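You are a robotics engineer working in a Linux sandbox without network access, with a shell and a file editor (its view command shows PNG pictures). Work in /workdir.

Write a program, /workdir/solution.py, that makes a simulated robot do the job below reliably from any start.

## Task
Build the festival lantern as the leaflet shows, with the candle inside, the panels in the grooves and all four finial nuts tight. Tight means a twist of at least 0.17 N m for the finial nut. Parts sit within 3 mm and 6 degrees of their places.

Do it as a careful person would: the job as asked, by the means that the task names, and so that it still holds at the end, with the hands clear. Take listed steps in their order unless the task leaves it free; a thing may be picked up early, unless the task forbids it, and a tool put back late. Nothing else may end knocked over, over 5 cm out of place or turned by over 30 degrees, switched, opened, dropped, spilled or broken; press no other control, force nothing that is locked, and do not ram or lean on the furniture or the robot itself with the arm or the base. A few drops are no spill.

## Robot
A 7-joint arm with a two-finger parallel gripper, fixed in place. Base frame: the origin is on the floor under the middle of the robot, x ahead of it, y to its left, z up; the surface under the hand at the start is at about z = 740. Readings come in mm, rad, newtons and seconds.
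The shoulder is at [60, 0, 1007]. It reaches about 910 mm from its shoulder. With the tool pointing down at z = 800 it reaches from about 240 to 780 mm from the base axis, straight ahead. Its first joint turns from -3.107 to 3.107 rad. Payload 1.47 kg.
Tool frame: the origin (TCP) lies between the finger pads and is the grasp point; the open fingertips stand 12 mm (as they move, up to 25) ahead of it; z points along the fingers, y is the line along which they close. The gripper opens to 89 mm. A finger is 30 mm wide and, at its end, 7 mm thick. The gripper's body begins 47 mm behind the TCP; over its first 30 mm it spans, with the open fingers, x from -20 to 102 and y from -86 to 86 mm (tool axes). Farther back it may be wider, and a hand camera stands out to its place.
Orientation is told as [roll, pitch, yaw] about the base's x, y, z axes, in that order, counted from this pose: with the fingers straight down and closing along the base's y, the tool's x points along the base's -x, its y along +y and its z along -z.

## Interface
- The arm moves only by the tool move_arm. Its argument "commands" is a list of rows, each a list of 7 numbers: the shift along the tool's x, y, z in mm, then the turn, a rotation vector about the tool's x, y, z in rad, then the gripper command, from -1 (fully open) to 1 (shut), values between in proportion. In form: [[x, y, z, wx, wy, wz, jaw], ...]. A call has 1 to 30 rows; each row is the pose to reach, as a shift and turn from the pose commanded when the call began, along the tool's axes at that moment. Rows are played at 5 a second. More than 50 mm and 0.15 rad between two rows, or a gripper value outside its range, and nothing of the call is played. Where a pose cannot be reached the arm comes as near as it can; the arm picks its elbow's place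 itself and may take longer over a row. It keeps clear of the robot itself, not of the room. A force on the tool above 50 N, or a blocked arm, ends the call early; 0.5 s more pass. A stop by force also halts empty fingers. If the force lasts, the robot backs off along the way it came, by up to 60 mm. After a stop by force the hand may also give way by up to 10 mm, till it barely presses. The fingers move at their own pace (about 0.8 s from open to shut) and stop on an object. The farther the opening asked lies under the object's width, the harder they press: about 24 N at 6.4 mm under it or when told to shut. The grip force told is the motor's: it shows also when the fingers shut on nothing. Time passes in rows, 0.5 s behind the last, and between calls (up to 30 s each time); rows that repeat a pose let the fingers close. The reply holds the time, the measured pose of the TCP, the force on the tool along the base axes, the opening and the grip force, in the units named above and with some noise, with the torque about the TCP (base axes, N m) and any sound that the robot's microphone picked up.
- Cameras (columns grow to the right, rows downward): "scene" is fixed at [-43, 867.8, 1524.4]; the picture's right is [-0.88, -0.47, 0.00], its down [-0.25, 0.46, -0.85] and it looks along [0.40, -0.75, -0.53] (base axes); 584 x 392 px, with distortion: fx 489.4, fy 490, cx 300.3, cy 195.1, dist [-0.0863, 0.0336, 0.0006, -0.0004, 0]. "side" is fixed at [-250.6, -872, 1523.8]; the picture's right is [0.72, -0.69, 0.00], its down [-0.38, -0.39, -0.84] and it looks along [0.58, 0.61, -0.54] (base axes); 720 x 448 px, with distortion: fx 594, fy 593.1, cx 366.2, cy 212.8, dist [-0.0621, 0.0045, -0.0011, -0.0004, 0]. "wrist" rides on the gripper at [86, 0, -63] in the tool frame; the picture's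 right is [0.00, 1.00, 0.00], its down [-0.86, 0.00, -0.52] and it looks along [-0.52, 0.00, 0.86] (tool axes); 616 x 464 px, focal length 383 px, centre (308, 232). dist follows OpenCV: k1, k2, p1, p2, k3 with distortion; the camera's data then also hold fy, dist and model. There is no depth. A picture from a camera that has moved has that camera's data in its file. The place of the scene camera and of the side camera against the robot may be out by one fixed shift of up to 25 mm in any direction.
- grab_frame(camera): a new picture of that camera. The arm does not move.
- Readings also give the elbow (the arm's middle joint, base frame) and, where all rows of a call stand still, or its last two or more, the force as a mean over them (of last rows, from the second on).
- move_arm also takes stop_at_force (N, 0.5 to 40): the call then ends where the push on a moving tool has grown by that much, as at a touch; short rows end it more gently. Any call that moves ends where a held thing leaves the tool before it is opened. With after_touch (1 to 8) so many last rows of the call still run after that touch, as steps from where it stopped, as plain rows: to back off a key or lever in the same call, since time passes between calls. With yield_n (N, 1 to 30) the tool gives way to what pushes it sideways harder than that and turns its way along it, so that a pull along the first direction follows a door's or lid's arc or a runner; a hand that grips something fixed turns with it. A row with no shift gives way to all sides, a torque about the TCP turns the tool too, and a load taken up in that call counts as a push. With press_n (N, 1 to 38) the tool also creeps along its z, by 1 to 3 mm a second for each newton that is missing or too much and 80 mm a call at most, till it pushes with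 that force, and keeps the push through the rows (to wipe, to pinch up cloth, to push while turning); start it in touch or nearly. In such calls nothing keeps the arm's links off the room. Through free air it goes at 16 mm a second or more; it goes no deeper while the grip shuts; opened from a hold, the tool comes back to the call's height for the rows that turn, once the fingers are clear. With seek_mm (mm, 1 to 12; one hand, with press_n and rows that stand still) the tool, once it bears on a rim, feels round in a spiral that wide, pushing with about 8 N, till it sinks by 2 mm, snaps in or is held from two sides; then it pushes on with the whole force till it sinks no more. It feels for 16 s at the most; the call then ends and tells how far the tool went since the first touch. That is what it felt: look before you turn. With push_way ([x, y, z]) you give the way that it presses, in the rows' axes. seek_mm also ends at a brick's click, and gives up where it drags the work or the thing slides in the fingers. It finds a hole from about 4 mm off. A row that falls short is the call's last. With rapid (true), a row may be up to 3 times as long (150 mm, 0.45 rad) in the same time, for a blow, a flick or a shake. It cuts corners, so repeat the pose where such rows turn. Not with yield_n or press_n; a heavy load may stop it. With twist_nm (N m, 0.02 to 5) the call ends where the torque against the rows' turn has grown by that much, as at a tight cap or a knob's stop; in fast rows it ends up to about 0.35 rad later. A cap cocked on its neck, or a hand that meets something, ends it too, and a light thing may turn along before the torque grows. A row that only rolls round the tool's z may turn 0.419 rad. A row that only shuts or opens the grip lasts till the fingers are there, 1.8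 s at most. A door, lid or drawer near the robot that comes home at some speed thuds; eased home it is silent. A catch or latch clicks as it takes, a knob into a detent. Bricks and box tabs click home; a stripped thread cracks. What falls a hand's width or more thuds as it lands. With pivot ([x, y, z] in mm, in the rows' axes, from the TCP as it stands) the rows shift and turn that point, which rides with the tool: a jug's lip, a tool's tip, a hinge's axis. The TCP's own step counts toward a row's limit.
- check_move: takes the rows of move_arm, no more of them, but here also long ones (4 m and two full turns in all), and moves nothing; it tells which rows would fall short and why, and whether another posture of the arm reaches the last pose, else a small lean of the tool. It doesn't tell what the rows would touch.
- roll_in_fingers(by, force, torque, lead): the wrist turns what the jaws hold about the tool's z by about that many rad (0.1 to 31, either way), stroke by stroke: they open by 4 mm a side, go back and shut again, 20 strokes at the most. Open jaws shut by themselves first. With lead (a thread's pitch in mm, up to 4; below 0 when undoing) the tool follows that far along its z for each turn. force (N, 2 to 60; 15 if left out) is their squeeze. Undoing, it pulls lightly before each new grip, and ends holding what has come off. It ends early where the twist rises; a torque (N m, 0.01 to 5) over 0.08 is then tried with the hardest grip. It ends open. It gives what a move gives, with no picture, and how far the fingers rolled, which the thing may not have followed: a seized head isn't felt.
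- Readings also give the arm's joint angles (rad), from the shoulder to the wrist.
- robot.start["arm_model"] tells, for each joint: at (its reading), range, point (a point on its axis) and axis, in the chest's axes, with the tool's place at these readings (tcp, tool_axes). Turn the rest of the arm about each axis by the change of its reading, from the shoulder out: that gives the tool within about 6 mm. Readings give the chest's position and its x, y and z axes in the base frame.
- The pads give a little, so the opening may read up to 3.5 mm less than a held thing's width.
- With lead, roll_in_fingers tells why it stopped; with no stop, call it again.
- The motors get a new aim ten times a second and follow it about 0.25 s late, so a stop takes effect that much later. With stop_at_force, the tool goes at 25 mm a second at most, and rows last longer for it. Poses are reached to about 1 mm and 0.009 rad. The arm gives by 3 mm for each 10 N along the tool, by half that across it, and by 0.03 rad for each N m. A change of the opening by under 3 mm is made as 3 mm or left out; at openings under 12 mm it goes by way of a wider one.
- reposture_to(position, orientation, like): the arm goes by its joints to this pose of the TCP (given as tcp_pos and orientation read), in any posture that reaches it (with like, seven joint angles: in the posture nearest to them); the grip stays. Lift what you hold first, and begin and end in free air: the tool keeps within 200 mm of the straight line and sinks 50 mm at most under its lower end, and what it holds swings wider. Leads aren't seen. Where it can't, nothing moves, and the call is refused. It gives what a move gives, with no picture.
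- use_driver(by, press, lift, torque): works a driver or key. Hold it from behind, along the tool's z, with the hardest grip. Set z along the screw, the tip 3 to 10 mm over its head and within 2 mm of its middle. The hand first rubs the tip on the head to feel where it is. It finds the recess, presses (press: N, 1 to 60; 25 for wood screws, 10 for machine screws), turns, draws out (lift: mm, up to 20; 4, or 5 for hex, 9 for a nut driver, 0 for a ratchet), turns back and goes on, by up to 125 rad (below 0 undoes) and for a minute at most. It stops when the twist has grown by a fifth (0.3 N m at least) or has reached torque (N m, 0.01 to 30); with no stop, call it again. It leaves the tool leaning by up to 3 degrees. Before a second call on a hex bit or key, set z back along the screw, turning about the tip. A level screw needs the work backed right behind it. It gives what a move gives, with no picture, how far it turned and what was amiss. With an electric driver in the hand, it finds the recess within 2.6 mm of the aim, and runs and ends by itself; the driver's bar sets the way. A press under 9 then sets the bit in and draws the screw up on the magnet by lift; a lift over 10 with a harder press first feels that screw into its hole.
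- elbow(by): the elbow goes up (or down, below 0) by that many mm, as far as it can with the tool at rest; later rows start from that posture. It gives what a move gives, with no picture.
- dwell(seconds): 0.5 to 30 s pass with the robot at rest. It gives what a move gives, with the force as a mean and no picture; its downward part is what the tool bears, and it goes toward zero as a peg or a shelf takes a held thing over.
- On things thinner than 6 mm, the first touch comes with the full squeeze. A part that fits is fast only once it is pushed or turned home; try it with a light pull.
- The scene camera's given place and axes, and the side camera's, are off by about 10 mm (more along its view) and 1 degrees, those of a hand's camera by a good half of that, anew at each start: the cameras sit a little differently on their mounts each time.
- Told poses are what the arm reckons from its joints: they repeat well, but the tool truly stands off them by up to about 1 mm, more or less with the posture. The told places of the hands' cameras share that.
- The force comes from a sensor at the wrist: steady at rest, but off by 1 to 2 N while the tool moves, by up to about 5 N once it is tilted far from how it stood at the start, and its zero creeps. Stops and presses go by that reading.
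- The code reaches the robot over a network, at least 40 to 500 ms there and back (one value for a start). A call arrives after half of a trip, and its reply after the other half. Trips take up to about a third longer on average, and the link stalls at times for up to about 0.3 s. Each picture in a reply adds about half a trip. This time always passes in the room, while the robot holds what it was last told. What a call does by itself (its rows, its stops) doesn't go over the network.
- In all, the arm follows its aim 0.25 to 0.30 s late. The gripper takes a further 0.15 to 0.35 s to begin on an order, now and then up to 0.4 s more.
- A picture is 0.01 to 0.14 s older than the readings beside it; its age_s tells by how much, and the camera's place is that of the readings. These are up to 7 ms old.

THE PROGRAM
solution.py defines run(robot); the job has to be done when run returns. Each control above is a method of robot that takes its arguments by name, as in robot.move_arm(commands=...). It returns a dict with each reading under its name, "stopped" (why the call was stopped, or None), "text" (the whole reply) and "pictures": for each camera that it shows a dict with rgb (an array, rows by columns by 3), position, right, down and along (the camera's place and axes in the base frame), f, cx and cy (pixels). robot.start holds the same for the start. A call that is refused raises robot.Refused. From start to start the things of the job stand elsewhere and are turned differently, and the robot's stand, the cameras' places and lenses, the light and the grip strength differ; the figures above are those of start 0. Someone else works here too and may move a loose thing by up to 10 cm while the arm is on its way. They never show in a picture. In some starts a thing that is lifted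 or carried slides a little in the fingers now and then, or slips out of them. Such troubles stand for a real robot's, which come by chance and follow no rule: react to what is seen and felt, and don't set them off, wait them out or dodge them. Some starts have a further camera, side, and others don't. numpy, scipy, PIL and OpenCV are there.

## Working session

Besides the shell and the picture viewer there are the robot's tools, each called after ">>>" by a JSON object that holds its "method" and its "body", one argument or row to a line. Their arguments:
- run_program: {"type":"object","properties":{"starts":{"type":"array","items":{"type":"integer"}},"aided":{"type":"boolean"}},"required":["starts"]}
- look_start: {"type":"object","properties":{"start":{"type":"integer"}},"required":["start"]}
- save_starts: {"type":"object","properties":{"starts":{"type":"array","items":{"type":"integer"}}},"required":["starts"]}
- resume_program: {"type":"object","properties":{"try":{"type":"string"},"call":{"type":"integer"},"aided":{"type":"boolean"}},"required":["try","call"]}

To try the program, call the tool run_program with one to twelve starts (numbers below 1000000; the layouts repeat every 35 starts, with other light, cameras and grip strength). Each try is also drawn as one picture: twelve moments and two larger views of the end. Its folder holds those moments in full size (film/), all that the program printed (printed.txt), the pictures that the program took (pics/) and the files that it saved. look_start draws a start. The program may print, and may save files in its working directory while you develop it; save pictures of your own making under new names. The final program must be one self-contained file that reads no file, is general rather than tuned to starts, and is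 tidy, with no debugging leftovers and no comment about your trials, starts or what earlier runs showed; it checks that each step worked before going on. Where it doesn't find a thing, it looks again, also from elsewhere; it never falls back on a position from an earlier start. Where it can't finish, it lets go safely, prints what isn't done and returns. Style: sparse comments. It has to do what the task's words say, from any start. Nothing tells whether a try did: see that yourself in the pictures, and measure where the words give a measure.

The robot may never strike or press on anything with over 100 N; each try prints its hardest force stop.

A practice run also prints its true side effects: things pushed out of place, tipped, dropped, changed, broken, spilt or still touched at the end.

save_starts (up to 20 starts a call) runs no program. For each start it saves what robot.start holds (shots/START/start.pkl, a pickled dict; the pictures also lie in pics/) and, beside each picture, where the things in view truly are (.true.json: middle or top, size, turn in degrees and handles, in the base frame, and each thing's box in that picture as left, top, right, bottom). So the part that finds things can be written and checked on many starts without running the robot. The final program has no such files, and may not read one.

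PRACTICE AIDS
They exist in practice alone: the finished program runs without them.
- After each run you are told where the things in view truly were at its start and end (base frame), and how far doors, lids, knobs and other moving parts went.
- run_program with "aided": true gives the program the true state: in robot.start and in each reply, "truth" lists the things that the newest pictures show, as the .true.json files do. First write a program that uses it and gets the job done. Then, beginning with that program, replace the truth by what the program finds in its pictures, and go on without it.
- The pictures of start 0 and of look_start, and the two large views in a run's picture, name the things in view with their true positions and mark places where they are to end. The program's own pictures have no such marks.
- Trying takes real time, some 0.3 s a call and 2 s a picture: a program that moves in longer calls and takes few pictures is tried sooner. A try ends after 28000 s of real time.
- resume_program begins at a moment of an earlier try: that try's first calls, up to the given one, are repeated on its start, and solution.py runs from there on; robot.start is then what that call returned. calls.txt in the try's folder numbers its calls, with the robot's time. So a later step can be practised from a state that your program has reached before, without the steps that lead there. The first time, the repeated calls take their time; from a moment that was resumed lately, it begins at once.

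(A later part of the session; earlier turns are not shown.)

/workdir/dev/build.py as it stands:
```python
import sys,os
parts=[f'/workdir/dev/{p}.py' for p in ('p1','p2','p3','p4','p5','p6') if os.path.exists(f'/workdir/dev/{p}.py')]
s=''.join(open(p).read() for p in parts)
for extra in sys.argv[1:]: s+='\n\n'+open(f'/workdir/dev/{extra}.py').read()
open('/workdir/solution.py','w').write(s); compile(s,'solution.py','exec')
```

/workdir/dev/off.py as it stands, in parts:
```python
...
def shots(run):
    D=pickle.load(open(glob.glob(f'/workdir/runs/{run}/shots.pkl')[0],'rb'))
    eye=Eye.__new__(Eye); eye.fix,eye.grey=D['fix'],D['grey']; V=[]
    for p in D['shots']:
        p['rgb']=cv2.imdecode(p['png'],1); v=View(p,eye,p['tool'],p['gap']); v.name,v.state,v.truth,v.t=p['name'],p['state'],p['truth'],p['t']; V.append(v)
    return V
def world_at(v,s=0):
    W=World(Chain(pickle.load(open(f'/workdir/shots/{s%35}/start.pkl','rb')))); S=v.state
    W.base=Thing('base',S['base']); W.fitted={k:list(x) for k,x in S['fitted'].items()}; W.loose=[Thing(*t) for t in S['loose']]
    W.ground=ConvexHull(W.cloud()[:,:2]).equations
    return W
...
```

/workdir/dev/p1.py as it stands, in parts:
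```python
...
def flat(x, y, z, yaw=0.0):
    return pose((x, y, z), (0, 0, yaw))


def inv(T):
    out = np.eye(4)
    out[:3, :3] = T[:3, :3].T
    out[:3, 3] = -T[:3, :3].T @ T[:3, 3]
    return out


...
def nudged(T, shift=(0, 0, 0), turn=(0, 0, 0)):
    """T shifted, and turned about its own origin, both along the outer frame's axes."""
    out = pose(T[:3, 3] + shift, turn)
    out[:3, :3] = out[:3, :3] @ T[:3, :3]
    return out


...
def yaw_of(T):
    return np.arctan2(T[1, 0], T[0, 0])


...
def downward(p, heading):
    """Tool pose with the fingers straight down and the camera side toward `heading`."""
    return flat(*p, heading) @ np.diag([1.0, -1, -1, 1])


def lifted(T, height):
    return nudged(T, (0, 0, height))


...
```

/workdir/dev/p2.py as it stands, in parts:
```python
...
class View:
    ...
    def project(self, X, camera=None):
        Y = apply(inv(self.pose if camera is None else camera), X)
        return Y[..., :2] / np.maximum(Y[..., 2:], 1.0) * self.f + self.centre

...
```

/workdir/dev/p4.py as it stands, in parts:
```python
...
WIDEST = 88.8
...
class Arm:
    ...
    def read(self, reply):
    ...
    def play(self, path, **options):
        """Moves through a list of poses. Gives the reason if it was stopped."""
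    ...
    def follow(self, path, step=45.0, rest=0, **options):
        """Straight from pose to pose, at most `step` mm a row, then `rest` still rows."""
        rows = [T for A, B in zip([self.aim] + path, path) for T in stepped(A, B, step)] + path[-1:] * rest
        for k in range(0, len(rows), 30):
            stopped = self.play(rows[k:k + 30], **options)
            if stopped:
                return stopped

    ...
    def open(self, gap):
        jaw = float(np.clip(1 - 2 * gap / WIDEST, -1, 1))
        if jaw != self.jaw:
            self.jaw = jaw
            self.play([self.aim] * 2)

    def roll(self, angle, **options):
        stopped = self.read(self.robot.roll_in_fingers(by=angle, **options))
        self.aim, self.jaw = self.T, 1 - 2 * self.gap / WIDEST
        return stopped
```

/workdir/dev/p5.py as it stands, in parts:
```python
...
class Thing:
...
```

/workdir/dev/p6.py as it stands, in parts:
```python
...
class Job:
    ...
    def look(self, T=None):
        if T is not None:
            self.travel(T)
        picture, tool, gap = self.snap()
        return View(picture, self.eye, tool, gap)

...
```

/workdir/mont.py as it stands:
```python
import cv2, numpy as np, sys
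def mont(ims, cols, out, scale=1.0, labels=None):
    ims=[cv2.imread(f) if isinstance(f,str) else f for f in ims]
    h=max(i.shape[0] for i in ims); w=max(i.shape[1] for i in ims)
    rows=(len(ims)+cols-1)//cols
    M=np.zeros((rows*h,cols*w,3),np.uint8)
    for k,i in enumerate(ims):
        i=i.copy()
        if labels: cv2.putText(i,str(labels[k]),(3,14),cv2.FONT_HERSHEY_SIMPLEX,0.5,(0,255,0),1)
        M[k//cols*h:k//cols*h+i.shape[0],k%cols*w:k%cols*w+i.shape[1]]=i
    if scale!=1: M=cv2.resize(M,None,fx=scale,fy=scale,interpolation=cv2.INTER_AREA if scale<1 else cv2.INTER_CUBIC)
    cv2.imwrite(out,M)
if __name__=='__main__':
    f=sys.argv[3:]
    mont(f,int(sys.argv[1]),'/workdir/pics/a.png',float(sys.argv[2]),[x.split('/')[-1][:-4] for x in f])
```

```bash
cd /workdir && for s in 4 5 6; do echo == $s; grep -v survey runs/015_start$s/log.txt | cut -c1-150 | grep -v '^  File\|^    \|recheck\|examine' | tail -$([ $s = 6 ] && echo 52 || ([ $s = 5 ] && echo 30 || echo 12)); done; head -14 runs/015_start2/log.txt | cut -c1-200
```

```text
== 4
[174s]   lantern 23 (404.3,455.1,740.0 y26.7 t0) d0.5 share 0.74/109
[185s]   lower True short -0.6 [383.5 390.4 861.4] [ 1.2 -0.8  1.3] gap 19.9
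[185s] in -0.6 bias [0. 0. 0.]
[208s] take post (189.4,461.0,852.0 y126.5 t180) gap 19.9 grip 27.8
[216s]   lantern 27 (403.7,455.0,740.0 y26.7 t0) d0.7 share 0.80/163
[227s]   lower True short -0.3 [339.8 476.1 861.7] [-0.5 -0.6  0.8] gap 19.9
[227s] in -0.3 bias [0. 0. 0.]
[250s] take post (149.3,518.1,852.0 y124.5 t180) gap 19.9 grip 27.7
[256s] swing: the held thing left the tool; the commanded pose is now the measured one None
[256s] !! SETBACK in travel the post has left the fingers (386.1,528.5,1013.1 y41.8 t180) gap 0.0
[283s]   lantern 37 (404.4,454.6,740.0 y26.5 t0) d0.1 share 0.92/543
[283s] !! SETBACK in install no post is to be seen (367.1,-287.0,1179.8 y-42.9 t149) gap 88.9
== 5
[108s] in 0.3 bias [0. 0. 0.]
[134s] take post (161.6,421.7,852.0 y36.5 t180) gap 20.0 grip 28.3
[142s]   lantern 19 (453.9,381.7,740.0 y29.2 t0) d0.1 share 0.99/267
[154s]   lower True short 0.0 [472.6 447.3 862. ] [0.1 0.1 0.3] gap 20.0
[154s] in 0.0 bias [0. 0. 0.]
[179s] take post (118.5,477.0,852.0 y38.5 t180) gap 20.0 grip 28.1
[187s]   lantern 23 (453.7,381.4,740.0 y29.2 t0) d0.4 share 0.72/137
[197s]   lower True short 16.5 [519.8 363.5 878.5] [ 0.1 -0.3  0.1] gap 20.0
[199s]   lower True short 16.3 [520.3 363.5 878.3] [-0.2 -0.3  0.3] gap 20.0
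[202s]   lower True short 16.2 [520.  364.  878.2] [ 0.1 -0.8  0.2] gap 20.0
[204s]   lower True short 16.0 [519.3 363.5 878. ] [ 1.2 -0.7 -0.3] gap 20.0
[207s]   lower True short 15.8 [519.1 363.5 877.8] [ 3.8  0.7 -0.7] gap 20.0
[210s]   lower True short 15.7 [518.8 362.  877.7] [2.4 0.1 0.4] gap 20.0
[212s]   lower True short 15.5 [519.3 361.5 877.5] [ 0.4 -0.6  0. ] gap 20.0
[215s]   lower True short 15.3 [519.7 361.8 877.3] [-2.5 -1.8  0.9] gap 20.0
[217s]   lower True short 15.3 [522.7 363.9 877.3] [-0.1 -2.3 -0.5] gap 20.0
[220s]   lower True short 15.0 [522.8 364.4 877. ] [-0.1 -3.2 -0.4] gap 20.0
[222s]   lower True short 14.9 [522.4 365.9 876.9] [ 0.6 -2.2 -0.5] gap 20.0
[225s]   lower True short 14.7 [521.7 363.8 876.7] [ 0.4 -0.7 -0.1] gap 20.0
[228s]   lower True short 14.6 [521.5 363.1 876.6] [ 0.7 -0.4  0. ] gap 20.0
[230s]   lower True short 14.4 [520.5 360.5 876.4] [ 0.3 -0.7 -0.2] gap 20.0
[233s]   lower True short 14.4 [520.3 359.9 876.4] [ 0.3 -0.7 -0.3] gap 20.0
[236s]   lower True short 14.1 [520.3 359.8 876.1] [ 2.8 -1.  -0.9] gap 20.0
[238s]   lower True short 14.0 [520.3 359.9 876. ] [ 0.6 -1.2  0. ] gap 20.0
[241s]   lower True short 13.4 [521.1 360.2 875.4] [-0.3 -0.3  0.5] gap 20.0
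[243s]   lower True short 13.4 [522.  360.6 875.4] [-1.4 -0.9  0. ] gap 20.0
[243s] !! SETBACK in feel_in the post doesn't go in (522.0,360.6,875.4 y29.4 t180) gap 20.0
[243s] Traceback (most recent call last):
RuntimeError: held

== 6
[442s] in -0.4 bias [0.3 0.6 0. ]
[469s] take panel (525.9,215.0,846.0 y-40.9 t180) gap 2.9 grip 25.4
[477s]   lantern 47 (381.1,291.6,740.0 y58.7 t0) d0.4 share 0.90/270
[483s]   lower True short 94.9 [406.6 333.4 955.9] [-0.6 -0.1  0.7] gap 2.9
[486s]   lower True short 94.8 [408.  332.9 955.8] [-0.4 -0.4  0.3] gap 2.9
[489s]   lower True short 94.9 [407.2 334.  955.9] [-0.6 -0.3  0.4] gap 2.9
[492s]   lower True short 95.0 [406.3 334.1 956. ] [-0.5 -0.5  0.2] gap 2.9
[501s]   lower True short 0.0 [405.4 332.5 861. ] [-0.7 -0.6  0.6] gap 2.9
[501s] in 0.0 bias [-0.3  0.6  0. ]
[530s] take roof (333.9,569.8,795.0 y51.7 t180) gap 22.9 grip 28.3
[537s]   lantern 51 (378.2,288.3,740.0 y58.5 t0) d4.0 share 0.97/65
[542s]   lower True short 18.3 [378.6 289.2 935.3] [-0.5 -0.1  0.1] gap 22.9
[545s]   lower True short 18.4 [379.6 289.2 935.4] [-1.2 -0.5  0.3] gap 22.9
[548s]   lower True short 18.0 [379.4 290.3 935. ] [-0.1 -0.4 -0.7] gap 22.9
[551s]   lower True short 18.3 [377.5 290.2 935.3] [-1.  -0.6  0.7] gap 22.9
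[554s]   lower True short 18.3 [377.  289.2 935.3] [-1.  -0.3  0.5] gap 22.9
[558s]   lower True short 18.3 [377.5 288.2 935.3] [-1.  -0.6  1.2] gap 22.9
[561s]   lower True short 18.2 [378.6 288.2 935.2] [-1.  -0.5  0.1] gap 22.9
[564s]   lower True short 18.2 [381.  289.1 935.2] [-1.   0.2 -0.5] gap 22.9
[569s]   lower True short -0.6 [380.8 290.8 916.4] [-0.7  0.1  0. ] gap 22.9
[569s] in -0.6 bias [0.8 1.2 0. ]
[604s] take nut (582.1,61.1,769.7 y-77.5 t180) gap 23.2 grip 27.7
[620s]   lower True short 6.0 [330.6 551.9 769.6] [-1.2  0.2  0.4] gap 23.2
[622s] set down (324.5,560.7,740.0 y124.7 t0)
[662s] take nut (323.3,562.6,768.7 y60.0 t180) gap 23.6 grip 28.2
[670s]   lantern 58 (381.0,291.0,740.0 y58.2 t0) d3.9 share 1.00/186
[674s]   lower True short 6.1 [316.  276.1 907.8] [-0.6 -0.3 -0.3] gap 23.6
[678s]   lower True short 7.2 [317.4 276.9 908.9] [-0.8 -0.2  0.5] gap 23.6
[681s]   lower True short 7.2 [316.  277.5 908.9] [-0.9 -0.4  0.5] gap 23.2
[684s]   lower True short 7.1 [315.6 278.  908.8] [-0.6 -0.4  0.6] gap 23.2
[687s]   lower True short 5.8 [315.4 276.4 907.5] [-0.5 -0.6  0.2] gap 23.2
[690s]   lower True short 0.2 [315.1 275.1 901.9] [-0.6 -0.3  0.5] gap 23.2
[690s] in 0.2 bias [0.5 0.7 0. ]
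[757s] roll 18.5 [315.2 275.3 899.1] None None
[828s] roll 18.85 [315.1 274.8 896.5] None None
[849s] roll 0.0 [315.3 274.8 896.7] the arm has no room for the strokes None
[854s] twist None [0.0, -0.08, 0.01] 28.2
[855s] !! SETBACK in check_nut the nut isn't tight (315.3,274.9,896.8 y-154.2 t180) gap 36.0
[887s]   lantern 65 (380.5,291.1,740.0 y58.1 t0) d0.6 share 0.84/381
[923s] take nut (637.1,-1.1,768.1 y0.0 t180) gap 23.9 grip 27.9
[930s]   lantern 69 (380.1,290.6,740.0 y58.0 t0) d1.0 share 0.70/154
[935s]   lower True short 5.5 [447.3 306.7 907.2] [-1.  -0.5  0.7] gap 23.9
[938s]   lower True short 6.2 [448.3 306.9 907.9] [-1.3 -0.7  0.3] gap 23.9
[941s]   lower True short 6.9 [448.5 308.3 908.6] [-0.7 -0.4  1.1] gap 23.9
[944s]   lower True short 6.1 [446.8 307.5 907.8] [-0.7 -0.8  0.4] gap 23.9
[948s]   lower True short -0.1 [446.8 306.9 901.6] [-0.5 -0.6  0.8] gap 23.9
[948s] in -0.1 bias [-0.2  0.7  0. ]
[1016s] roll 18.5 [446.7 307.  899.3] None None
[1086s] roll 18.326 [446.7 306.3 896.6] None None
[1105s] roll 0.698 [446.3 306.5 897.1] the twist at the wrist rose to the torque asked for None
[1114s] twist None [0.02, -0.2, 0.03] 28.1
[1117s] !! SETBACK in check_nut the nut isn't tight (446.7,307.2,895.7 y21.4 t180) gap 36.4
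[51s] calibrated [-1.   0.7  6.7] [ 0.1  0.4 -1. ]
[51s] survey 11 base (439.0,445.1,740.0 y9.7 t0) [('leaflet', 722, 472), ('roof', 452, 747), ('post rack', 182, 609), ('nut board', 701, 192), ('panel rack', 566, 309), ('post', 171, 561), ('post', 13
[68s] examine 13 candle (208.8,476.8,740.0 y0.0 t0)
[73s]   recheck 14 None None
[73s] !! SETBACK in take the candle has moved (208.9,476.9,853.6 y60.1 t180) gap 56.8
[96s]   lantern 21 (439.2,445.2,740.0 y9.7 t0) d0.3 share 0.91/811
[96s] survey 21 base (439.0,445.1,740.0 y9.7 t0) [('post rack', 179, 609), ('nut board', 701, 192), ('panel rack', 542, 294), ('post', 172, 560), ('post', 130, 616), ('post', 228, 602), ('post', 186, 
[112s] examine 23 candle (291.0,523.1,740.0 y0.0 t0)
[118s]   recheck 24 (291.2,523.0,740.0 y0.0 t0) 0.2
[124s] take candle (291.0,523.1,789.1 y60.0 t180) gap 37.6 grip 28.4
[131s]   lantern 25 (438.8,445.0,740.0 y9.7 t0) d0.2 share 0.97/533
[138s]   lower True short 9.7 [438.7 445.4 820.8] [-0.6 -0.3  0.1] gap 37.6
[141s]   lower True short 10.8 [440.5 445.  821.9] [-0.3 -0.2  0.4] gap 37.6
[144s]   lower True short 10.6 [439.2 446.3 821.7] [-0.4 -0.2 -0.1] gap 37.6
```

```bash
cd /workdir
python3 - <<'E'
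exec(open('dev/off.py').read())
ims=[];lab=[]
for run,idx in (('015_start5',(19,23)),('015_start2',(25,33)),('015_start6',(51,58)),('015_start3',(39,43))):
    V=shots(run)
    for i in idx:
        v=V[i-1]; im=v.rgb[:,:,::-1].copy(); k=v.state['loose'][v.state['held']][0]
        for X in Thing(k,v.tool@inv(v.state['grip'])).bodies:
            cv2.polylines(im,[cv2.convexHull(v.project(X).round().astype(np.int32))],True,(0,255,0),1)
        ims.append(im); lab.append(f'{run} {i}')
mont(ims,4,'pics/a.png',0.7,lab)
E
tail -22 runs/013_start0/printed.txt | cut -c1-230; tail -22 runs/015_start6/calls.txt
```

```text
   rolled [([532.0, -158.0, 810.0], -65.0), ([596.0, -182.0, 880.0], -54.0)] [0.05, 0.05, -0.01] -100.4 the twist at the wrist rose to the torque asked for None
   grip [([532.0, -158.0, 810.0], -65.0), ([596.0, -182.0, 880.0], -54.0)] [-0.02, -0.06, 0.03] -100.4 None None
   twist 0.15 [([532.0, -158.0, 810.0], -65.0), ([596.0, -182.0, 880.0], -54.0)] [0.02, 0.08, -0.11] -100.9 stopped in row 2: the torque grew by the amount asked; the commanded pose is now the measured one None
   open [([532.0, -158.0, 810.0], -65.0), ([596.0, -182.0, 880.0], -54.0)] [0.04, 0.04, 0.0] -100.5 None None
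   grip [([532.0, -158.0, 810.0], -65.0), ([596.0, -182.0, 880.0], -54.0)] [0.09, 0.07, 0.01] -100.5 None None
   twist 0.18 [([532.0, -158.0, 810.0], -65.0), ([596.0, -182.0, 880.0], -54.0)] [0.02, 0.0, -0.11] -100.9 stopped in row 3: the torque grew by the amount asked; the commanded pose is now the measured one None
   open [([532.0, -158.0, 810.0], -65.0), ([596.0, -182.0, 880.0], -54.0)] [0.03, 0.0, 0.0] -100.8 None None
   grip [([532.0, -158.0, 810.0], -65.0), ([596.0, -182.0, 880.0], -54.0)] [-0.04, -0.09, 0.01] -100.7 None None
   twist 0.22 [([532.0, -158.0, 810.0], -65.0), ([596.0, -182.0, 880.0], -54.0)] [0.01, 0.03, -0.09] -101.1 stopped in row 2: the torque grew by the amount asked; the commanded pose is now the measured one None
   open [([532.0, -158.0, 810.0], -65.0), ([596.0, -182.0, 880.0], -54.0)] [0.02, 0.06, -0.01] -101.0 None None
   grip [([532.0, -158.0, 810.0], -65.0), ([596.0, -182.0, 880.0], -54.0)] [-0.04, -0.06, 0.01] -100.9 None None
   twist 0.26 [([532.0, -158.0, 810.0], -65.0), ([596.0, -182.0, 880.0], -54.0)] [0.06, 0.14, -0.05] -101.8 stopped in row 3: the torque grew by the amount asked; the commanded pose is now the measured one None
   open [([532.0, -158.0, 810.0], -65.0), ([596.0, -182.0, 880.0], -54.0)] [0.03, 0.06, 0.0] -101.7 None None
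   grip [([532.0, -158.0, 810.0], -65.0), ([596.0, -182.0, 880.0], -54.0)] [-0.05, -0.1, 0.01] -101.6 None None
   twist 0.3 [([532.0, -158.0, 810.0], -65.0), ([596.0, -182.0, 880.0], -54.0)] [0.03, 0.07, 0.05] -124.4 None None
   open [([532.0, -158.0, 810.0], -65.0), ([596.0, -182.0, 880.0], -54.0)] [0.03, 0.08, -0.01] -124.5 None None
   grip [([532.0, -158.0, 810.0], -65.0), ([596.0, -182.0, 880.0], -54.0)] [0.0, -0.07, -0.06] -124.6 None None
   twist 0.36 [([532.0, -158.0, 810.0], -65.0), ([596.0, -182.0, 880.0], -55.0)] [-0.09, -0.04, 0.1] -147.0 None None
   open [([532.0, -158.0, 810.0], -65.0), ([596.0, -182.0, 880.0], -55.0)] [0.02, 0.03, -0.01] -147.6 None None
   grip [([532.0, -158.0, 810.0], -65.0), ([596.0, -182.0, 880.0], -55.0)] [-0.03, 0.02, 0.07] -147.6 None None
   twist 0.45 [([532.0, -158.0, 810.0], -65.0), ([596.0, -182.0, 880.0], -56.0)] [-0.1, 0.02, 0.23] -169.9 None None
   open [([532.0, -158.0, 810.0], -65.0), ([596.0, -182.0, 880.0], -56.0)] [-0.02, 0.07, -0.01] -170.6 None None
392 935.2 s move_arm
393 936.4 s move_arm
394 938.2 s move_arm
395 939.4 s move_arm
396 941.2 s move_arm
397 942.4 s move_arm
398 944.5 s move_arm
399 945.7 s move_arm
400 948.4 s move_arm
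401 950.2 s move_arm
402 951.2 s move_arm
403 1016.5 s roll_in_fingers
404 1022.1 s move_arm
405 1085.6 s roll_in_fingers
406 1090.8 s move_arm
407 1105.2 s roll_in_fingers
408 1106.2 s move_arm
409 1108.0 s move_arm
410 1114.2 s move_arm
411 1116.6 s move_arm
412 1118.8 s move_arm
413 1120.8 s move_arm
```

View /workdir/pics/a.png

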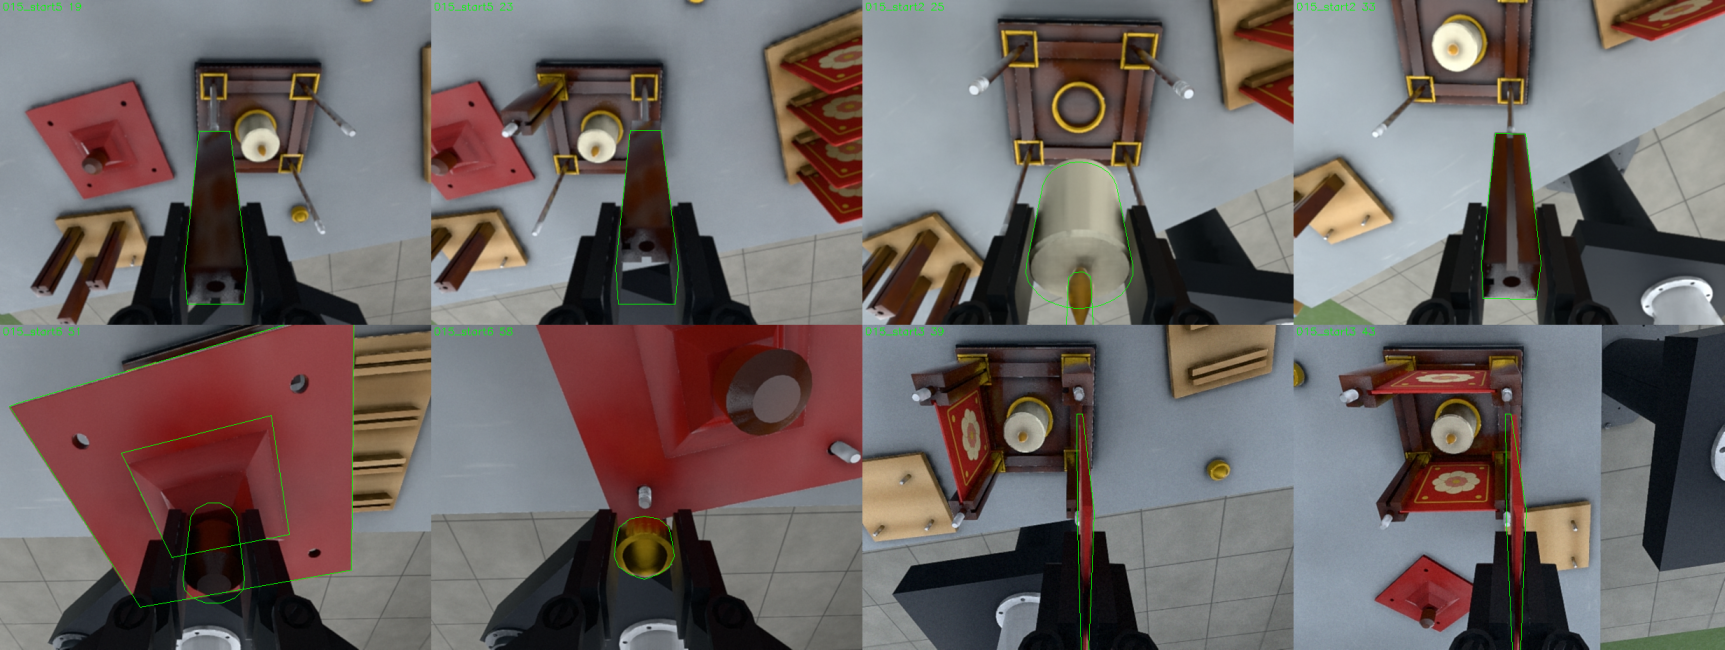

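```bash
cd /workdir && cat > dev/x6.py <<'E'
def run(robot):
    x=X(robot,6); A,look=x.A,x.look
    A.jaw=1-2*A.gap/WIDEST
    def nuts():
        look('n'); return [(q['centre'],q['yaw']) for q in x.truth if q['name']=='lantern base' or (q['name']=='finial nut' and q['centre'][2]>800)]
    def yaw(): return round(np.degrees(yaw_of(A.T)),1)
    print('q',A.q,yaw(),A.p,nuts())
    home=A.aim
    r=A.roll(31,force=15,torque=0.22,lead=1.0); print(A.reply['text'][:400]); print('q',A.q,yaw(),nuts())
    def curve(n,step):
        A.open(0); out=[(A.reply['wrist_torque'][2],A.gap)]; T=A.aim
        for k in range(1,n):
            A.play([T@flat(0,0,0,step*k)]*3); out.append((A.reply['wrist_torque'][2],A.gap))
        print('curve',[o[0] for o in out],[o[1] for o in out][::3],A.reply['finger_force'],nuts()); A.open(36)
    A.follow([home]); print('q',A.q,yaw())
    curve(24,0.02)
    for tq in (0.12,0.16,0.2,0.24):
        for step in (0.01,0.04):
            A.follow([home]); A.open(0); t0=A.reply['wrist_torque'][2]
            r=A.play([home@flat(0,0,0,step*k) for k in range(1,int(min(30,0.5/step)))],twist_nm=tq); print(tq,step,t0,A.reply['wrist_torque'][2],(r or '')[:18]); A.open(36)
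    print(nuts())
    A.follow([lifted(home,60)]); T=downward((315.2,275.1,897),np.arctan2(275,255)); A.follow([lifted(T,60)]); A.follow([T],step=10,stop_at_force=5); print('q',A.q,yaw(),nuts())
    curve(14,0.02); A.follow([T])
    r=A.roll(6,force=15,torque=0.22,lead=1.0); print(A.reply['text'][:400]); print('q',A.q,yaw(),nuts())
E
python3 dev/build.py xc x6
```

```text
(no output)
```

>>> {"method": "resume_program", "body": {
  "try": "015_start6",
  "call": 406,
  "aided": true
}}

```text
start 6: the program ran to its end; ended at 1245 s after 86 calls; force stops 0; side effects: none; picture: runs/016_start6/film.png
truly, at the start (base frame, mm): lantern base middle [381.0, 290.0, 810.0], turned 59.0 degrees; electric candle middle [299.0, 378.0, 774.0], turned -40.0 degrees; lantern roof middle [334.0, 569.0, 767.0], turned -113.0 degrees; grooved post middle [129.0, 572.0, 802.0], turned -59.0 degrees; grooved post middle [165.0, 512.0, 802.0], turned 31.0 degrees; grooved post middle [69.0, 536.0, 802.0], turned 121.0 degrees; grooved post middle [104.0, 476.0, 802.0], turned -149.0 degrees; lantern panel middle [428.0, 105.0, 799.0], turned -42.0 degrees; lantern panel middle [461.0, 142.0, 799.0], turned -42.0 degrees; lantern panel middle [495.0, 179.0, 799.0], turned -42.0 degrees; lantern panel middle [528.0, 216.0, 799.0], turned -42.0 degrees; finial nut middle [581.0, 60.0, 754.0], turned -96.0 degrees; finial nut middle [612.0, 387.0, 752.0], turned 49.0 degrees; finial nut middle [555.0, 424.0, 752.0], turned 137.0 degrees; finial nut middle [636.0, -1.0, 752.0], turned 89.0 degrees; post holder middle [117.0, 524.0, 755.0], turned -59.0 degrees
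truly, at the end (base frame, mm): lantern base middle [380.0, 290.0, 810.0], turned 59.0 degrees; electric candle middle [380.0, 291.0, 796.0], turned 3.0 degrees; lantern roof middle [380.0, 291.0, 889.0], turned -122.0 degrees; grooved post middle [364.0, 357.0, 812.0], turned -121.0 degrees; grooved post middle [314.0, 275.0, 812.0], turned -31.0 degrees; grooved post middle [396.0, 225.0, 812.0], turned 57.0 degrees; grooved post middle [447.0, 307.0, 812.0], turned 149.0 degrees; lantern panel middle [339.0, 316.0, 814.0], turned 59.0 degrees; lantern panel middle [422.0, 266.0, 814.0], turned 58.0 degrees; lantern panel middle [356.0, 249.0, 814.0], turned -31.0 degrees; lantern panel middle [405.0, 332.0, 814.0], turned -31.0 degrees; finial nut middle [314.0, 275.0, 880.0], turned 82.0 degrees; finial nut middle [612.0, 387.0, 752.0], turned 49.0 degrees; finial nut middle [555.0, 424.0, 752.0], turned 137.0 degrees; finial nut middle [446.0, 306.0, 880.0], turned 119.0 degrees; panel holder middle [475.0, 158.0, 753.0], turned -41.0 degrees
q [ 0.37  0.16  0.32  2.06 -0.07  0.92  0.06] 38.3 [447.  307.1 897.2] [([380.0, 290.0, 810.0], 59.0), ([314.0, 274.0, 880.0], 115.0), ([446.0, 306.0, 880.0], -180.0)]
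time_s: 1107.5
tcp_pos: [446.6, 306.8, 896.9]
orientation: [0.0, 0.0, -2.894]
wrist_force: [-0.7, -0.3, 0.6]
mean force: [-0.69, -0.13, 0.51]
wrist_torque: [0.05, -0.11, 0.0]
finger_gap: 35.6
finger_force: 0.0
joint angles: [0.398, 0.162, 0.284, 2.061, -0.058, 0.925, 0.466]
elbow: [144.1, 50.9, 1288.0]
chest position: [-0.4, 0.0, 1007.1]
chest axes: [[1.0, 0.0, 0.0], [0.0, 1.0, 0.0], [0.0, 0.0, 1.
q [ 0.4   0.16  0.28  2.06 -0.06  0.93  0.47] 14.2 [([380.0, 290.0, 810.0], 59.0), ([314.0, 274.0, 880.0], 115.0), ([446.0, 306.0, 880.0], 122.0)]
q [ 0.37  0.16  0.32  2.06 -0.07  0.92  0.05] 38.5
curve [-0.06, 0.09, 0.17, 0.12, 0.06, 0.15, 0.15, 0.13, 0.01, 0.11, 0.0, 0.01, -0.03, -0.03, 0.06, 0.01, -0.09, -0.03, 0.04, 0.13, 0.14, 0.12, 0.23, 0.16] [23.6, 23.9, 23.9, 23.9, 23.6, 23.6, 23.2, 23.2] 28.3 [([380.0, 290.0, 810.0], 59.0), ([314.0, 275.0, 880.0], 115.0), ([446.0, 306.0, 880.0], 121.0)]
0.12 0.01 0.04 -0.05 stopped in row 3: 
0.12 0.04 0.11 -0.07 stopped in row 2: 
0.16 0.01 -0.07 -0.02 stopped in row 2: 
0.16 0.04 -0.01 -0.09 stopped in row 2: 
0.2 0.01 0.11 0.02 stopped in row 3: 
0.2 0.04 -0.06 -0.08 stopped in row 2: 
0.24 0.01 0.01 -0.01 
0.24 0.04 0.09 0.21 
[([380.0, 290.0, 810.0], 59.0), ([314.0, 275.0, 880.0], 115.0), ([446.0, 306.0, 880.0], 119.0)]
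q [ 0.44 -0.24  0.38  2.48  0.11  0.89 -0.09] 46.9 [([380.0, 290.0, 810.0], 59.0), ([314.0, 275.0, 880.0], 115.0), ([446.0, 306.0, 880.0], 119.0)]
curve [0.0, 0.05, 0.01, 0.05, -0.04, 0.01, 0.06, 0.03, -0.01, 0.06, -0.05, -0.02, 0.04, 0.06] [23.6, 23.6, 23.6, 23.6, 23.6] 27.9 [([380.0, 290.0, 810.0], 59.0), ([314.0, 275.0, 880.0], 105.0), ([446.0, 306.0, 880.0], 119.0)]
time_s: 1245.0
tcp_pos: [314.8, 275.1, 898.0]
orientation: [-0.005, 0.004, -2.013]
wrist_force: [-0.9, 0.3, 0.3]
mean force: [-0.81, -0.02, 0.28]
wrist_torque: [-0.03, -0.14, 0.0]
finger_gap: 36.4
finger_force: 0.0
joint angles: [0.48, -0.239, 0.333, 2.491, 0.108, 0.878, -0.393]
elbow: [33.1, 5.9, 1303.3]
chest position: [-0.4, 0.0, 1007.1]
chest axes: [[1.0, 0.0, 0.0], [0.0, 1.0, 0.0], [0.0, 0.0,
q [ 0.48 -0.24  0.33  2.49  0.11  0.88 -0.39] 64.7 [([380.0, 290.0, 810.0], 59.0), ([314.0, 275.0, 880.0], 82.0), ([446.0, 306.0, 880.0], 119.0)]
```

```bash
cd /workdir; cat $(ls -d runs/016*)/printed.txt | cut -c1-420
```

```text
q [ 0.37  0.16  0.32  2.06 -0.07  0.92  0.06] 38.3 [447.  307.1 897.2] [([380.0, 290.0, 810.0], 59.0), ([314.0, 274.0, 880.0], 115.0), ([446.0, 306.0, 880.0], -180.0)]
time_s: 1107.5
tcp_pos: [446.6, 306.8, 896.9]
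orientation: [0.0, 0.0, -2.894]
wrist_force: [-0.7, -0.3, 0.6]
mean force: [-0.69, -0.13, 0.51]
wrist_torque: [0.05, -0.11, 0.0]
finger_gap: 35.6
finger_force: 0.0
joint angles: [0.398, 0.162, 0.284, 2.061, -0.058, 0.925, 0.466]
elbow: [144.1, 50.9, 1288.0]
chest position: [-0.4, 0.0, 1007.1]
chest axes: [[1.0, 0.0, 0.0], [0.0, 1.0, 0.0], [0.0, 0.0, 1.
q [ 0.4   0.16  0.28  2.06 -0.06  0.93  0.47] 14.2 [([380.0, 290.0, 810.0], 59.0), ([314.0, 274.0, 880.0], 115.0), ([446.0, 306.0, 880.0], 122.0)]
q [ 0.37  0.16  0.32  2.06 -0.07  0.92  0.05] 38.5
curve [-0.06, 0.09, 0.17, 0.12, 0.06, 0.15, 0.15, 0.13, 0.01, 0.11, 0.0, 0.01, -0.03, -0.03, 0.06, 0.01, -0.09, -0.03, 0.04, 0.13, 0.14, 0.12, 0.23, 0.16] [23.6, 23.9, 23.9, 23.9, 23.6, 23.6, 23.2, 23.2] 28.3 [([380.0, 290.0, 810.0], 59.0), ([314.0, 275.0, 880.0], 115.0), ([446.0, 306.0, 880.0], 121.0)]
0.12 0.01 0.04 -0.05 stopped in row 3: 
0.12 0.04 0.11 -0.07 stopped in row 2: 
0.16 0.01 -0.07 -0.02 stopped in row 2: 
0.16 0.04 -0.01 -0.09 stopped in row 2: 
0.2 0.01 0.11 0.02 stopped in row 3: 
0.2 0.04 -0.06 -0.08 stopped in row 2: 
0.24 0.01 0.01 -0.01 
0.24 0.04 0.09 0.21 
[([380.0, 290.0, 810.0], 59.0), ([314.0, 275.0, 880.0], 115.0), ([446.0, 306.0, 880.0], 119.0)]
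q [ 0.44 -0.24  0.38  2.48  0.11  0.89 -0.09] 46.9 [([380.0, 290.0, 810.0], 59.0), ([314.0, 275.0, 880.0], 115.0), ([446.0, 306.0, 880.0], 119.0)]
curve [0.0, 0.05, 0.01, 0.05, -0.04, 0.01, 0.06, 0.03, -0.01, 0.06, -0.05, -0.02, 0.04, 0.06] [23.6, 23.6, 23.6, 23.6, 23.6] 27.9 [([380.0, 290.0, 810.0], 59.0), ([314.0, 275.0, 880.0], 105.0), ([446.0, 306.0, 880.0], 119.0)]
time_s: 1245.0
tcp_pos: [314.8, 275.1, 898.0]
orientation: [-0.005, 0.004, -2.013]
wrist_force: [-0.9, 0.3, 0.3]
mean force: [-0.81, -0.02, 0.28]
wrist_torque: [-0.03, -0.14, 0.0]
finger_gap: 36.4
finger_force: 0.0
joint angles: [0.48, -0.239, 0.333, 2.491, 0.108, 0.878, -0.393]
elbow: [33.1, 5.9, 1303.3]
chest position: [-0.4, 0.0, 1007.1]
chest axes: [[1.0, 0.0, 0.0], [0.0, 1.0, 0.0], [0.0, 0.0,
q [ 0.48 -0.24  0.33  2.49  0.11  0.88 -0.39] 64.7 [([380.0, 290.0, 810.0], 59.0), ([314.0, 275.0, 880.0], 82.0), ([446.0, 306.0, 880.0], 119.0)]
```

```bash
cd /workdir
cat > dev/x6.py <<'E'
def run(robot):
    x=X(robot,6); A,look=x.A,x.look
    A.jaw=1-2*A.gap/WIDEST
    def nuts():
        look('n'); return [q['yaw'] for q in x.truth if (q['name']=='finial nut' and q['centre'][2]>800)]
    def yaw(): return round(np.degrees(yaw_of(A.T)),1)
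    nuts(); print([q for q in x.truth if q['name']=='finial nut'][-1])
    home=A.aim; A.open(0)
    for k in range(1,46):
        T=home@flat(0,0,0,0.03*k); tq=[]
        for j in range(1 if k<18 else 5):
            A.play([T]); tq.append(A.reply['wrist_torque'][2])
        if k>=18 or k%4==0: print(k,yaw(),np.round(np.mean(tq),3),tq,A.gap,nuts() if k%2==0 else '')
    A.open(36); A.follow([home])
    for tq in (0.22,0.3,0.6):
        t0=A.reply['time_s']; r=A.roll(1.5,force=15,torque=tq,lead=1.0); print(tq,r,A.reply['fingers rolled'],A.reply['strokes'],A.reply.get('sound'),round(A.reply['time_s']-t0),nuts(),[k for k in A.reply if k not in robot.start]); A.follow([home])
E
python3 dev/build.py xc x6
```

```text
(no output)
```

>>> {"method": "resume_program", "body": {
  "try": "015_start6",
  "call": 406,
  "aided": true
}}

```text
start 6: the program ran to its end; ended at 1306 s after 188 calls; force stops 0; side effects: none; picture: runs/017_start6/film.png
truly, at the start (base frame, mm): lantern base middle [381.0, 290.0, 810.0], turned 59.0 degrees; electric candle middle [299.0, 378.0, 774.0], turned -40.0 degrees; lantern roof middle [334.0, 569.0, 767.0], turned -113.0 degrees; grooved post middle [129.0, 572.0, 802.0], turned -59.0 degrees; grooved post middle [165.0, 512.0, 802.0], turned 31.0 degrees; grooved post middle [69.0, 536.0, 802.0], turned 121.0 degrees; grooved post middle [104.0, 476.0, 802.0], turned -149.0 degrees; lantern panel middle [428.0, 105.0, 799.0], turned -42.0 degrees; lantern panel middle [461.0, 142.0, 799.0], turned -42.0 degrees; lantern panel middle [495.0, 179.0, 799.0], turned -42.0 degrees; lantern panel middle [528.0, 216.0, 799.0], turned -42.0 degrees; finial nut middle [581.0, 60.0, 754.0], turned -96.0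 degrees; finial nut middle [612.0, 387.0, 752.0], turned 49.0 degrees; finial nut middle [555.0, 424.0, 752.0], turned 137.0 degrees; finial nut middle [636.0, -1.0, 752.0], turned 89.0 degrees; post holder middle [117.0, 524.0, 755.0], turned -59.0 degrees
truly, at the end (base frame, mm): lantern base middle [381.0, 291.0, 810.0], turned 58.0 degrees; lantern roof middle [380.0, 291.0, 889.0], turned -122.0 degrees; grooved post middle [365.0, 357.0, 812.0], turned -121.0 degrees; grooved post middle [315.0, 275.0, 812.0], turned -31.0 degrees; grooved post middle [396.0, 225.0, 812.0], turned 57.0 degrees; grooved post middle [447.0, 307.0, 812.0], turned 148.0 degrees; lantern panel middle [340.0, 317.0, 814.0], turned 59.0 degrees; lantern panel middle [422.0, 266.0, 814.0], turned 58.0 degrees; lantern panel middle [356.0, 249.0, 814.0], turned -31.0 degrees; lantern panel middle [406.0, 332.0, 814.0], turned -31.0 degrees; finial nut middle [315.0, 275.0, 880.0], turned 115.0 degrees; finial nut middle [612.0, 387.0, 752.0], turned 49.0 degrees; finial nut middle [555.0, 424.0, 752.0], turned 137.0 degrees; finial nut middle [447.0, 306.0, 880.0], turned 121.0 degrees; panel holder middle [475.0, 158.0, 753.0], turned -41.0 degrees; finial holder middle [648.0, 140.0, 750.0], turned -63.0 degrees
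{'name': 'finial nut', 'centre': [446.0, 306.0, 880.0], 'size': [24.0, 24.0, 24.0], 'yaw': -180.0, 'tilt': 0, 'foot_top_z': [868.0, 892.0]}
4 31.7 0.01 [0.01] 23.6 [115.0, 174.0]
8 24.8 0.01 [0.01] 23.6 [115.0, 167.0]
12 17.8 0.03 [0.03] 23.6 [115.0, 160.0]
16 11.0 0.02 [0.02] 23.6 [115.0, 153.0]
18 7.5 -0.006 [0.05, -0.02, -0.01, -0.04, -0.01] 23.6 [115.0, 149.0]
19 5.9 0.006 [-0.04, 0.02, 0.05, 0.01, -0.01] 23.6 
20 4.2 -0.002 [0.01, 0.02, -0.04, 0.03, -0.03] 23.6 [115.0, 145.0]
21 2.4 0.008 [0.07, 0.0, -0.01, -0.05, 0.03] 23.6 
22 0.6 0.004 [0.0, 0.03, 0.06, -0.02, -0.05] 23.6 [115.0, 142.0]
23 -1.1 0.022 [0.1, -0.03, 0.0, 0.04, 0.0] 23.6 
24 -2.8 0.018 [0.06, 0.03, -0.02, 0.04, -0.02] 23.6 [115.0, 138.0]
25 -4.5 0.082 [0.11, 0.07, 0.07, 0.1, 0.06] 23.6 
26 -6.3 0.07 [0.14, 0.05, 0.09, 0.07, 0.0] 23.6 [115.0, 134.0]
27 -7.9 0.096 [0.16, 0.14, 0.01, 0.05, 0.12] 23.6 
28 -9.9 0.1 [0.18, 0.14, 0.02, 0.13, 0.03] 23.6 [115.0, 130.0]
29 -11.2 0.132 [0.21, 0.1, 0.06, 0.16, 0.13] 23.6 
30 -13.2 0.146 [0.21, 0.17, 0.11, 0.15, 0.09] 23.6 [115.0, 127.0]
31 -14.6 0.124 [0.23, 0.15, 0.04, 0.16, 0.04] 23.6 
32 -16.4 0.124 [0.21, 0.16, 0.05, 0.14, 0.06] 23.6 [115.0, 123.0]
33 -18.4 0.122 [0.22, 0.13, 0.08, 0.1, 0.08] 23.6 
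34 -19.7 0.112 [0.25, 0.07, 0.12, 0.1, 0.02] 23.6 [115.0, 123.0]
35 -21.6 0.064 [0.11, 0.07, 0.04, 0.06, 0.04] 23.6 
36 -23.3 0.06 [0.15, 0.07, 0.06, 0.02, 0.0] 23.9 [115.0, 122.0]
37 -25.3 0.078 [0.18, 0.05, 0.03, 0.02, 0.11] 23.9 
38 -26.8 0.052 [0.14, 0.11, 0.03, 0.01, -0.03] 23.9 [115.0, 122.0]
39 -28.5 0.038 [0.16, 0.07, 0.06, -0.05, -0.05] 23.9 
40 -30.3 -0.004 [0.14, 0.0, -0.01, -0.06, -0.09] 23.9 [115.0, 122.0]
41 -32.0 0.026 [0.12, 0.03, 0.0, -0.02, 0.0] 23.9 
42 -33.8 -0.022 [0.08, 0.01, -0.1, -0.07, -0.03] 23.9 [115.0, 122.0]
43 -35.8 -0.03 [0.07, -0.07, -0.05, -0.02, -0.08] 23.6 
44 -37.3 -0.038 [0.05, 0.02, -0.04, -0.12, -0.1] 23.6 [115.0, 122.0]
45 -39.1 -0.028 [0.01, -0.01, -0.01, -0.13, 0.0] 23.6 
0.22 the twist at the wrist rose to the torque asked for 0.367 2 None 13 [115.0, 122.0] ['mean force', 'fingers rolled', 'strokes']
0.3 the twist at the wrist rose to the torque asked for 0.367 2 None 13 [115.0, 122.0] ['mean force', 'fingers rolled', 'strokes']
0.6 None 1.501 2 None 8 [115.0, 121.0] ['mean force', 'fingers rolled', 'strokes']
```

```bash
cd /workdir; cat $(ls -d runs/017*)/printed.txt | cut -c1-220 | head -14
```

```text
{'name': 'finial nut', 'centre': [446.0, 306.0, 880.0], 'size': [24.0, 24.0, 24.0], 'yaw': -180.0, 'tilt': 0, 'foot_top_z': [868.0, 892.0]}
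4 31.7 0.01 [0.01] 23.6 [115.0, 174.0]
8 24.8 0.01 [0.01] 23.6 [115.0, 167.0]
12 17.8 0.03 [0.03] 23.6 [115.0, 160.0]
16 11.0 0.02 [0.02] 23.6 [115.0, 153.0]
18 7.5 -0.006 [0.05, -0.02, -0.01, -0.04, -0.01] 23.6 [115.0, 149.0]
19 5.9 0.006 [-0.04, 0.02, 0.05, 0.01, -0.01] 23.6 
20 4.2 -0.002 [0.01, 0.02, -0.04, 0.03, -0.03] 23.6 [115.0, 145.0]
21 2.4 0.008 [0.07, 0.0, -0.01, -0.05, 0.03] 23.6 
22 0.6 0.004 [0.0, 0.03, 0.06, -0.02, -0.05] 23.6 [115.0, 142.0]
23 -1.1 0.022 [0.1, -0.03, 0.0, 0.04, 0.0] 23.6 
24 -2.8 0.018 [0.06, 0.03, -0.02, 0.04, -0.02] 23.6 [115.0, 138.0]
25 -4.5 0.082 [0.11, 0.07, 0.07, 0.1, 0.06] 23.6 
26 -6.3 0.07 [0.14, 0.05, 0.09, 0.07, 0.0] 23.6 [115.0, 134.0]
```

```bash
cd /workdir
sed -n 28,48p runs/015_start1/calls.txt; cat > dev/x7.py <<'E'
def run(robot):
    x=X(robot,1); A,look,st=x.A,x.look,x.st
    A.jaw=1.0
    def base():
        look('n'); return [(q['centre'],q['yaw'],q['tilt']) for q in x.truth if q['name']=='lantern base']
    st('start'); print(base()); T=A.aim; d=np.array([-.95,-.31,0])
    for k in range(1,7):
        A.follow([nudged(T,3*k*d)],step=1.5,rest=1); st(f'drag {3*k}')
    print(base())
    T=A.aim
    for k in range(1,5):
        A.follow([lifted(T,2*k)],step=1.5,rest=1); st(f'lift {2*k}')
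    print(base())
    T=A.aim; A.follow([nudged(T,40*d)],step=4,rest=1); st('carry'); print(base())
E
python3 dev/build.py xc x7
```

```text
28 43.3 s grab_frame
29 45.9 s reposture_to
30 46.9 s move_arm
31 47.0 s grab_frame
32 49.6 s reposture_to
33 50.6 s move_arm
34 50.7 s grab_frame
35 58.8 s move_arm
36 61.8 s reposture_to
37 62.8 s move_arm
38 62.8 s grab_frame
39 69.6 s move_arm
40 71.4 s move_arm
41 73.7 s move_arm
42 75.5 s move_arm
43 77.3 s move_arm
44 78.7 s move_arm
45 80.1 s move_arm
46 82.6 s reposture_to
47 83.6 s move_arm
48 83.6 s grab_frame
```

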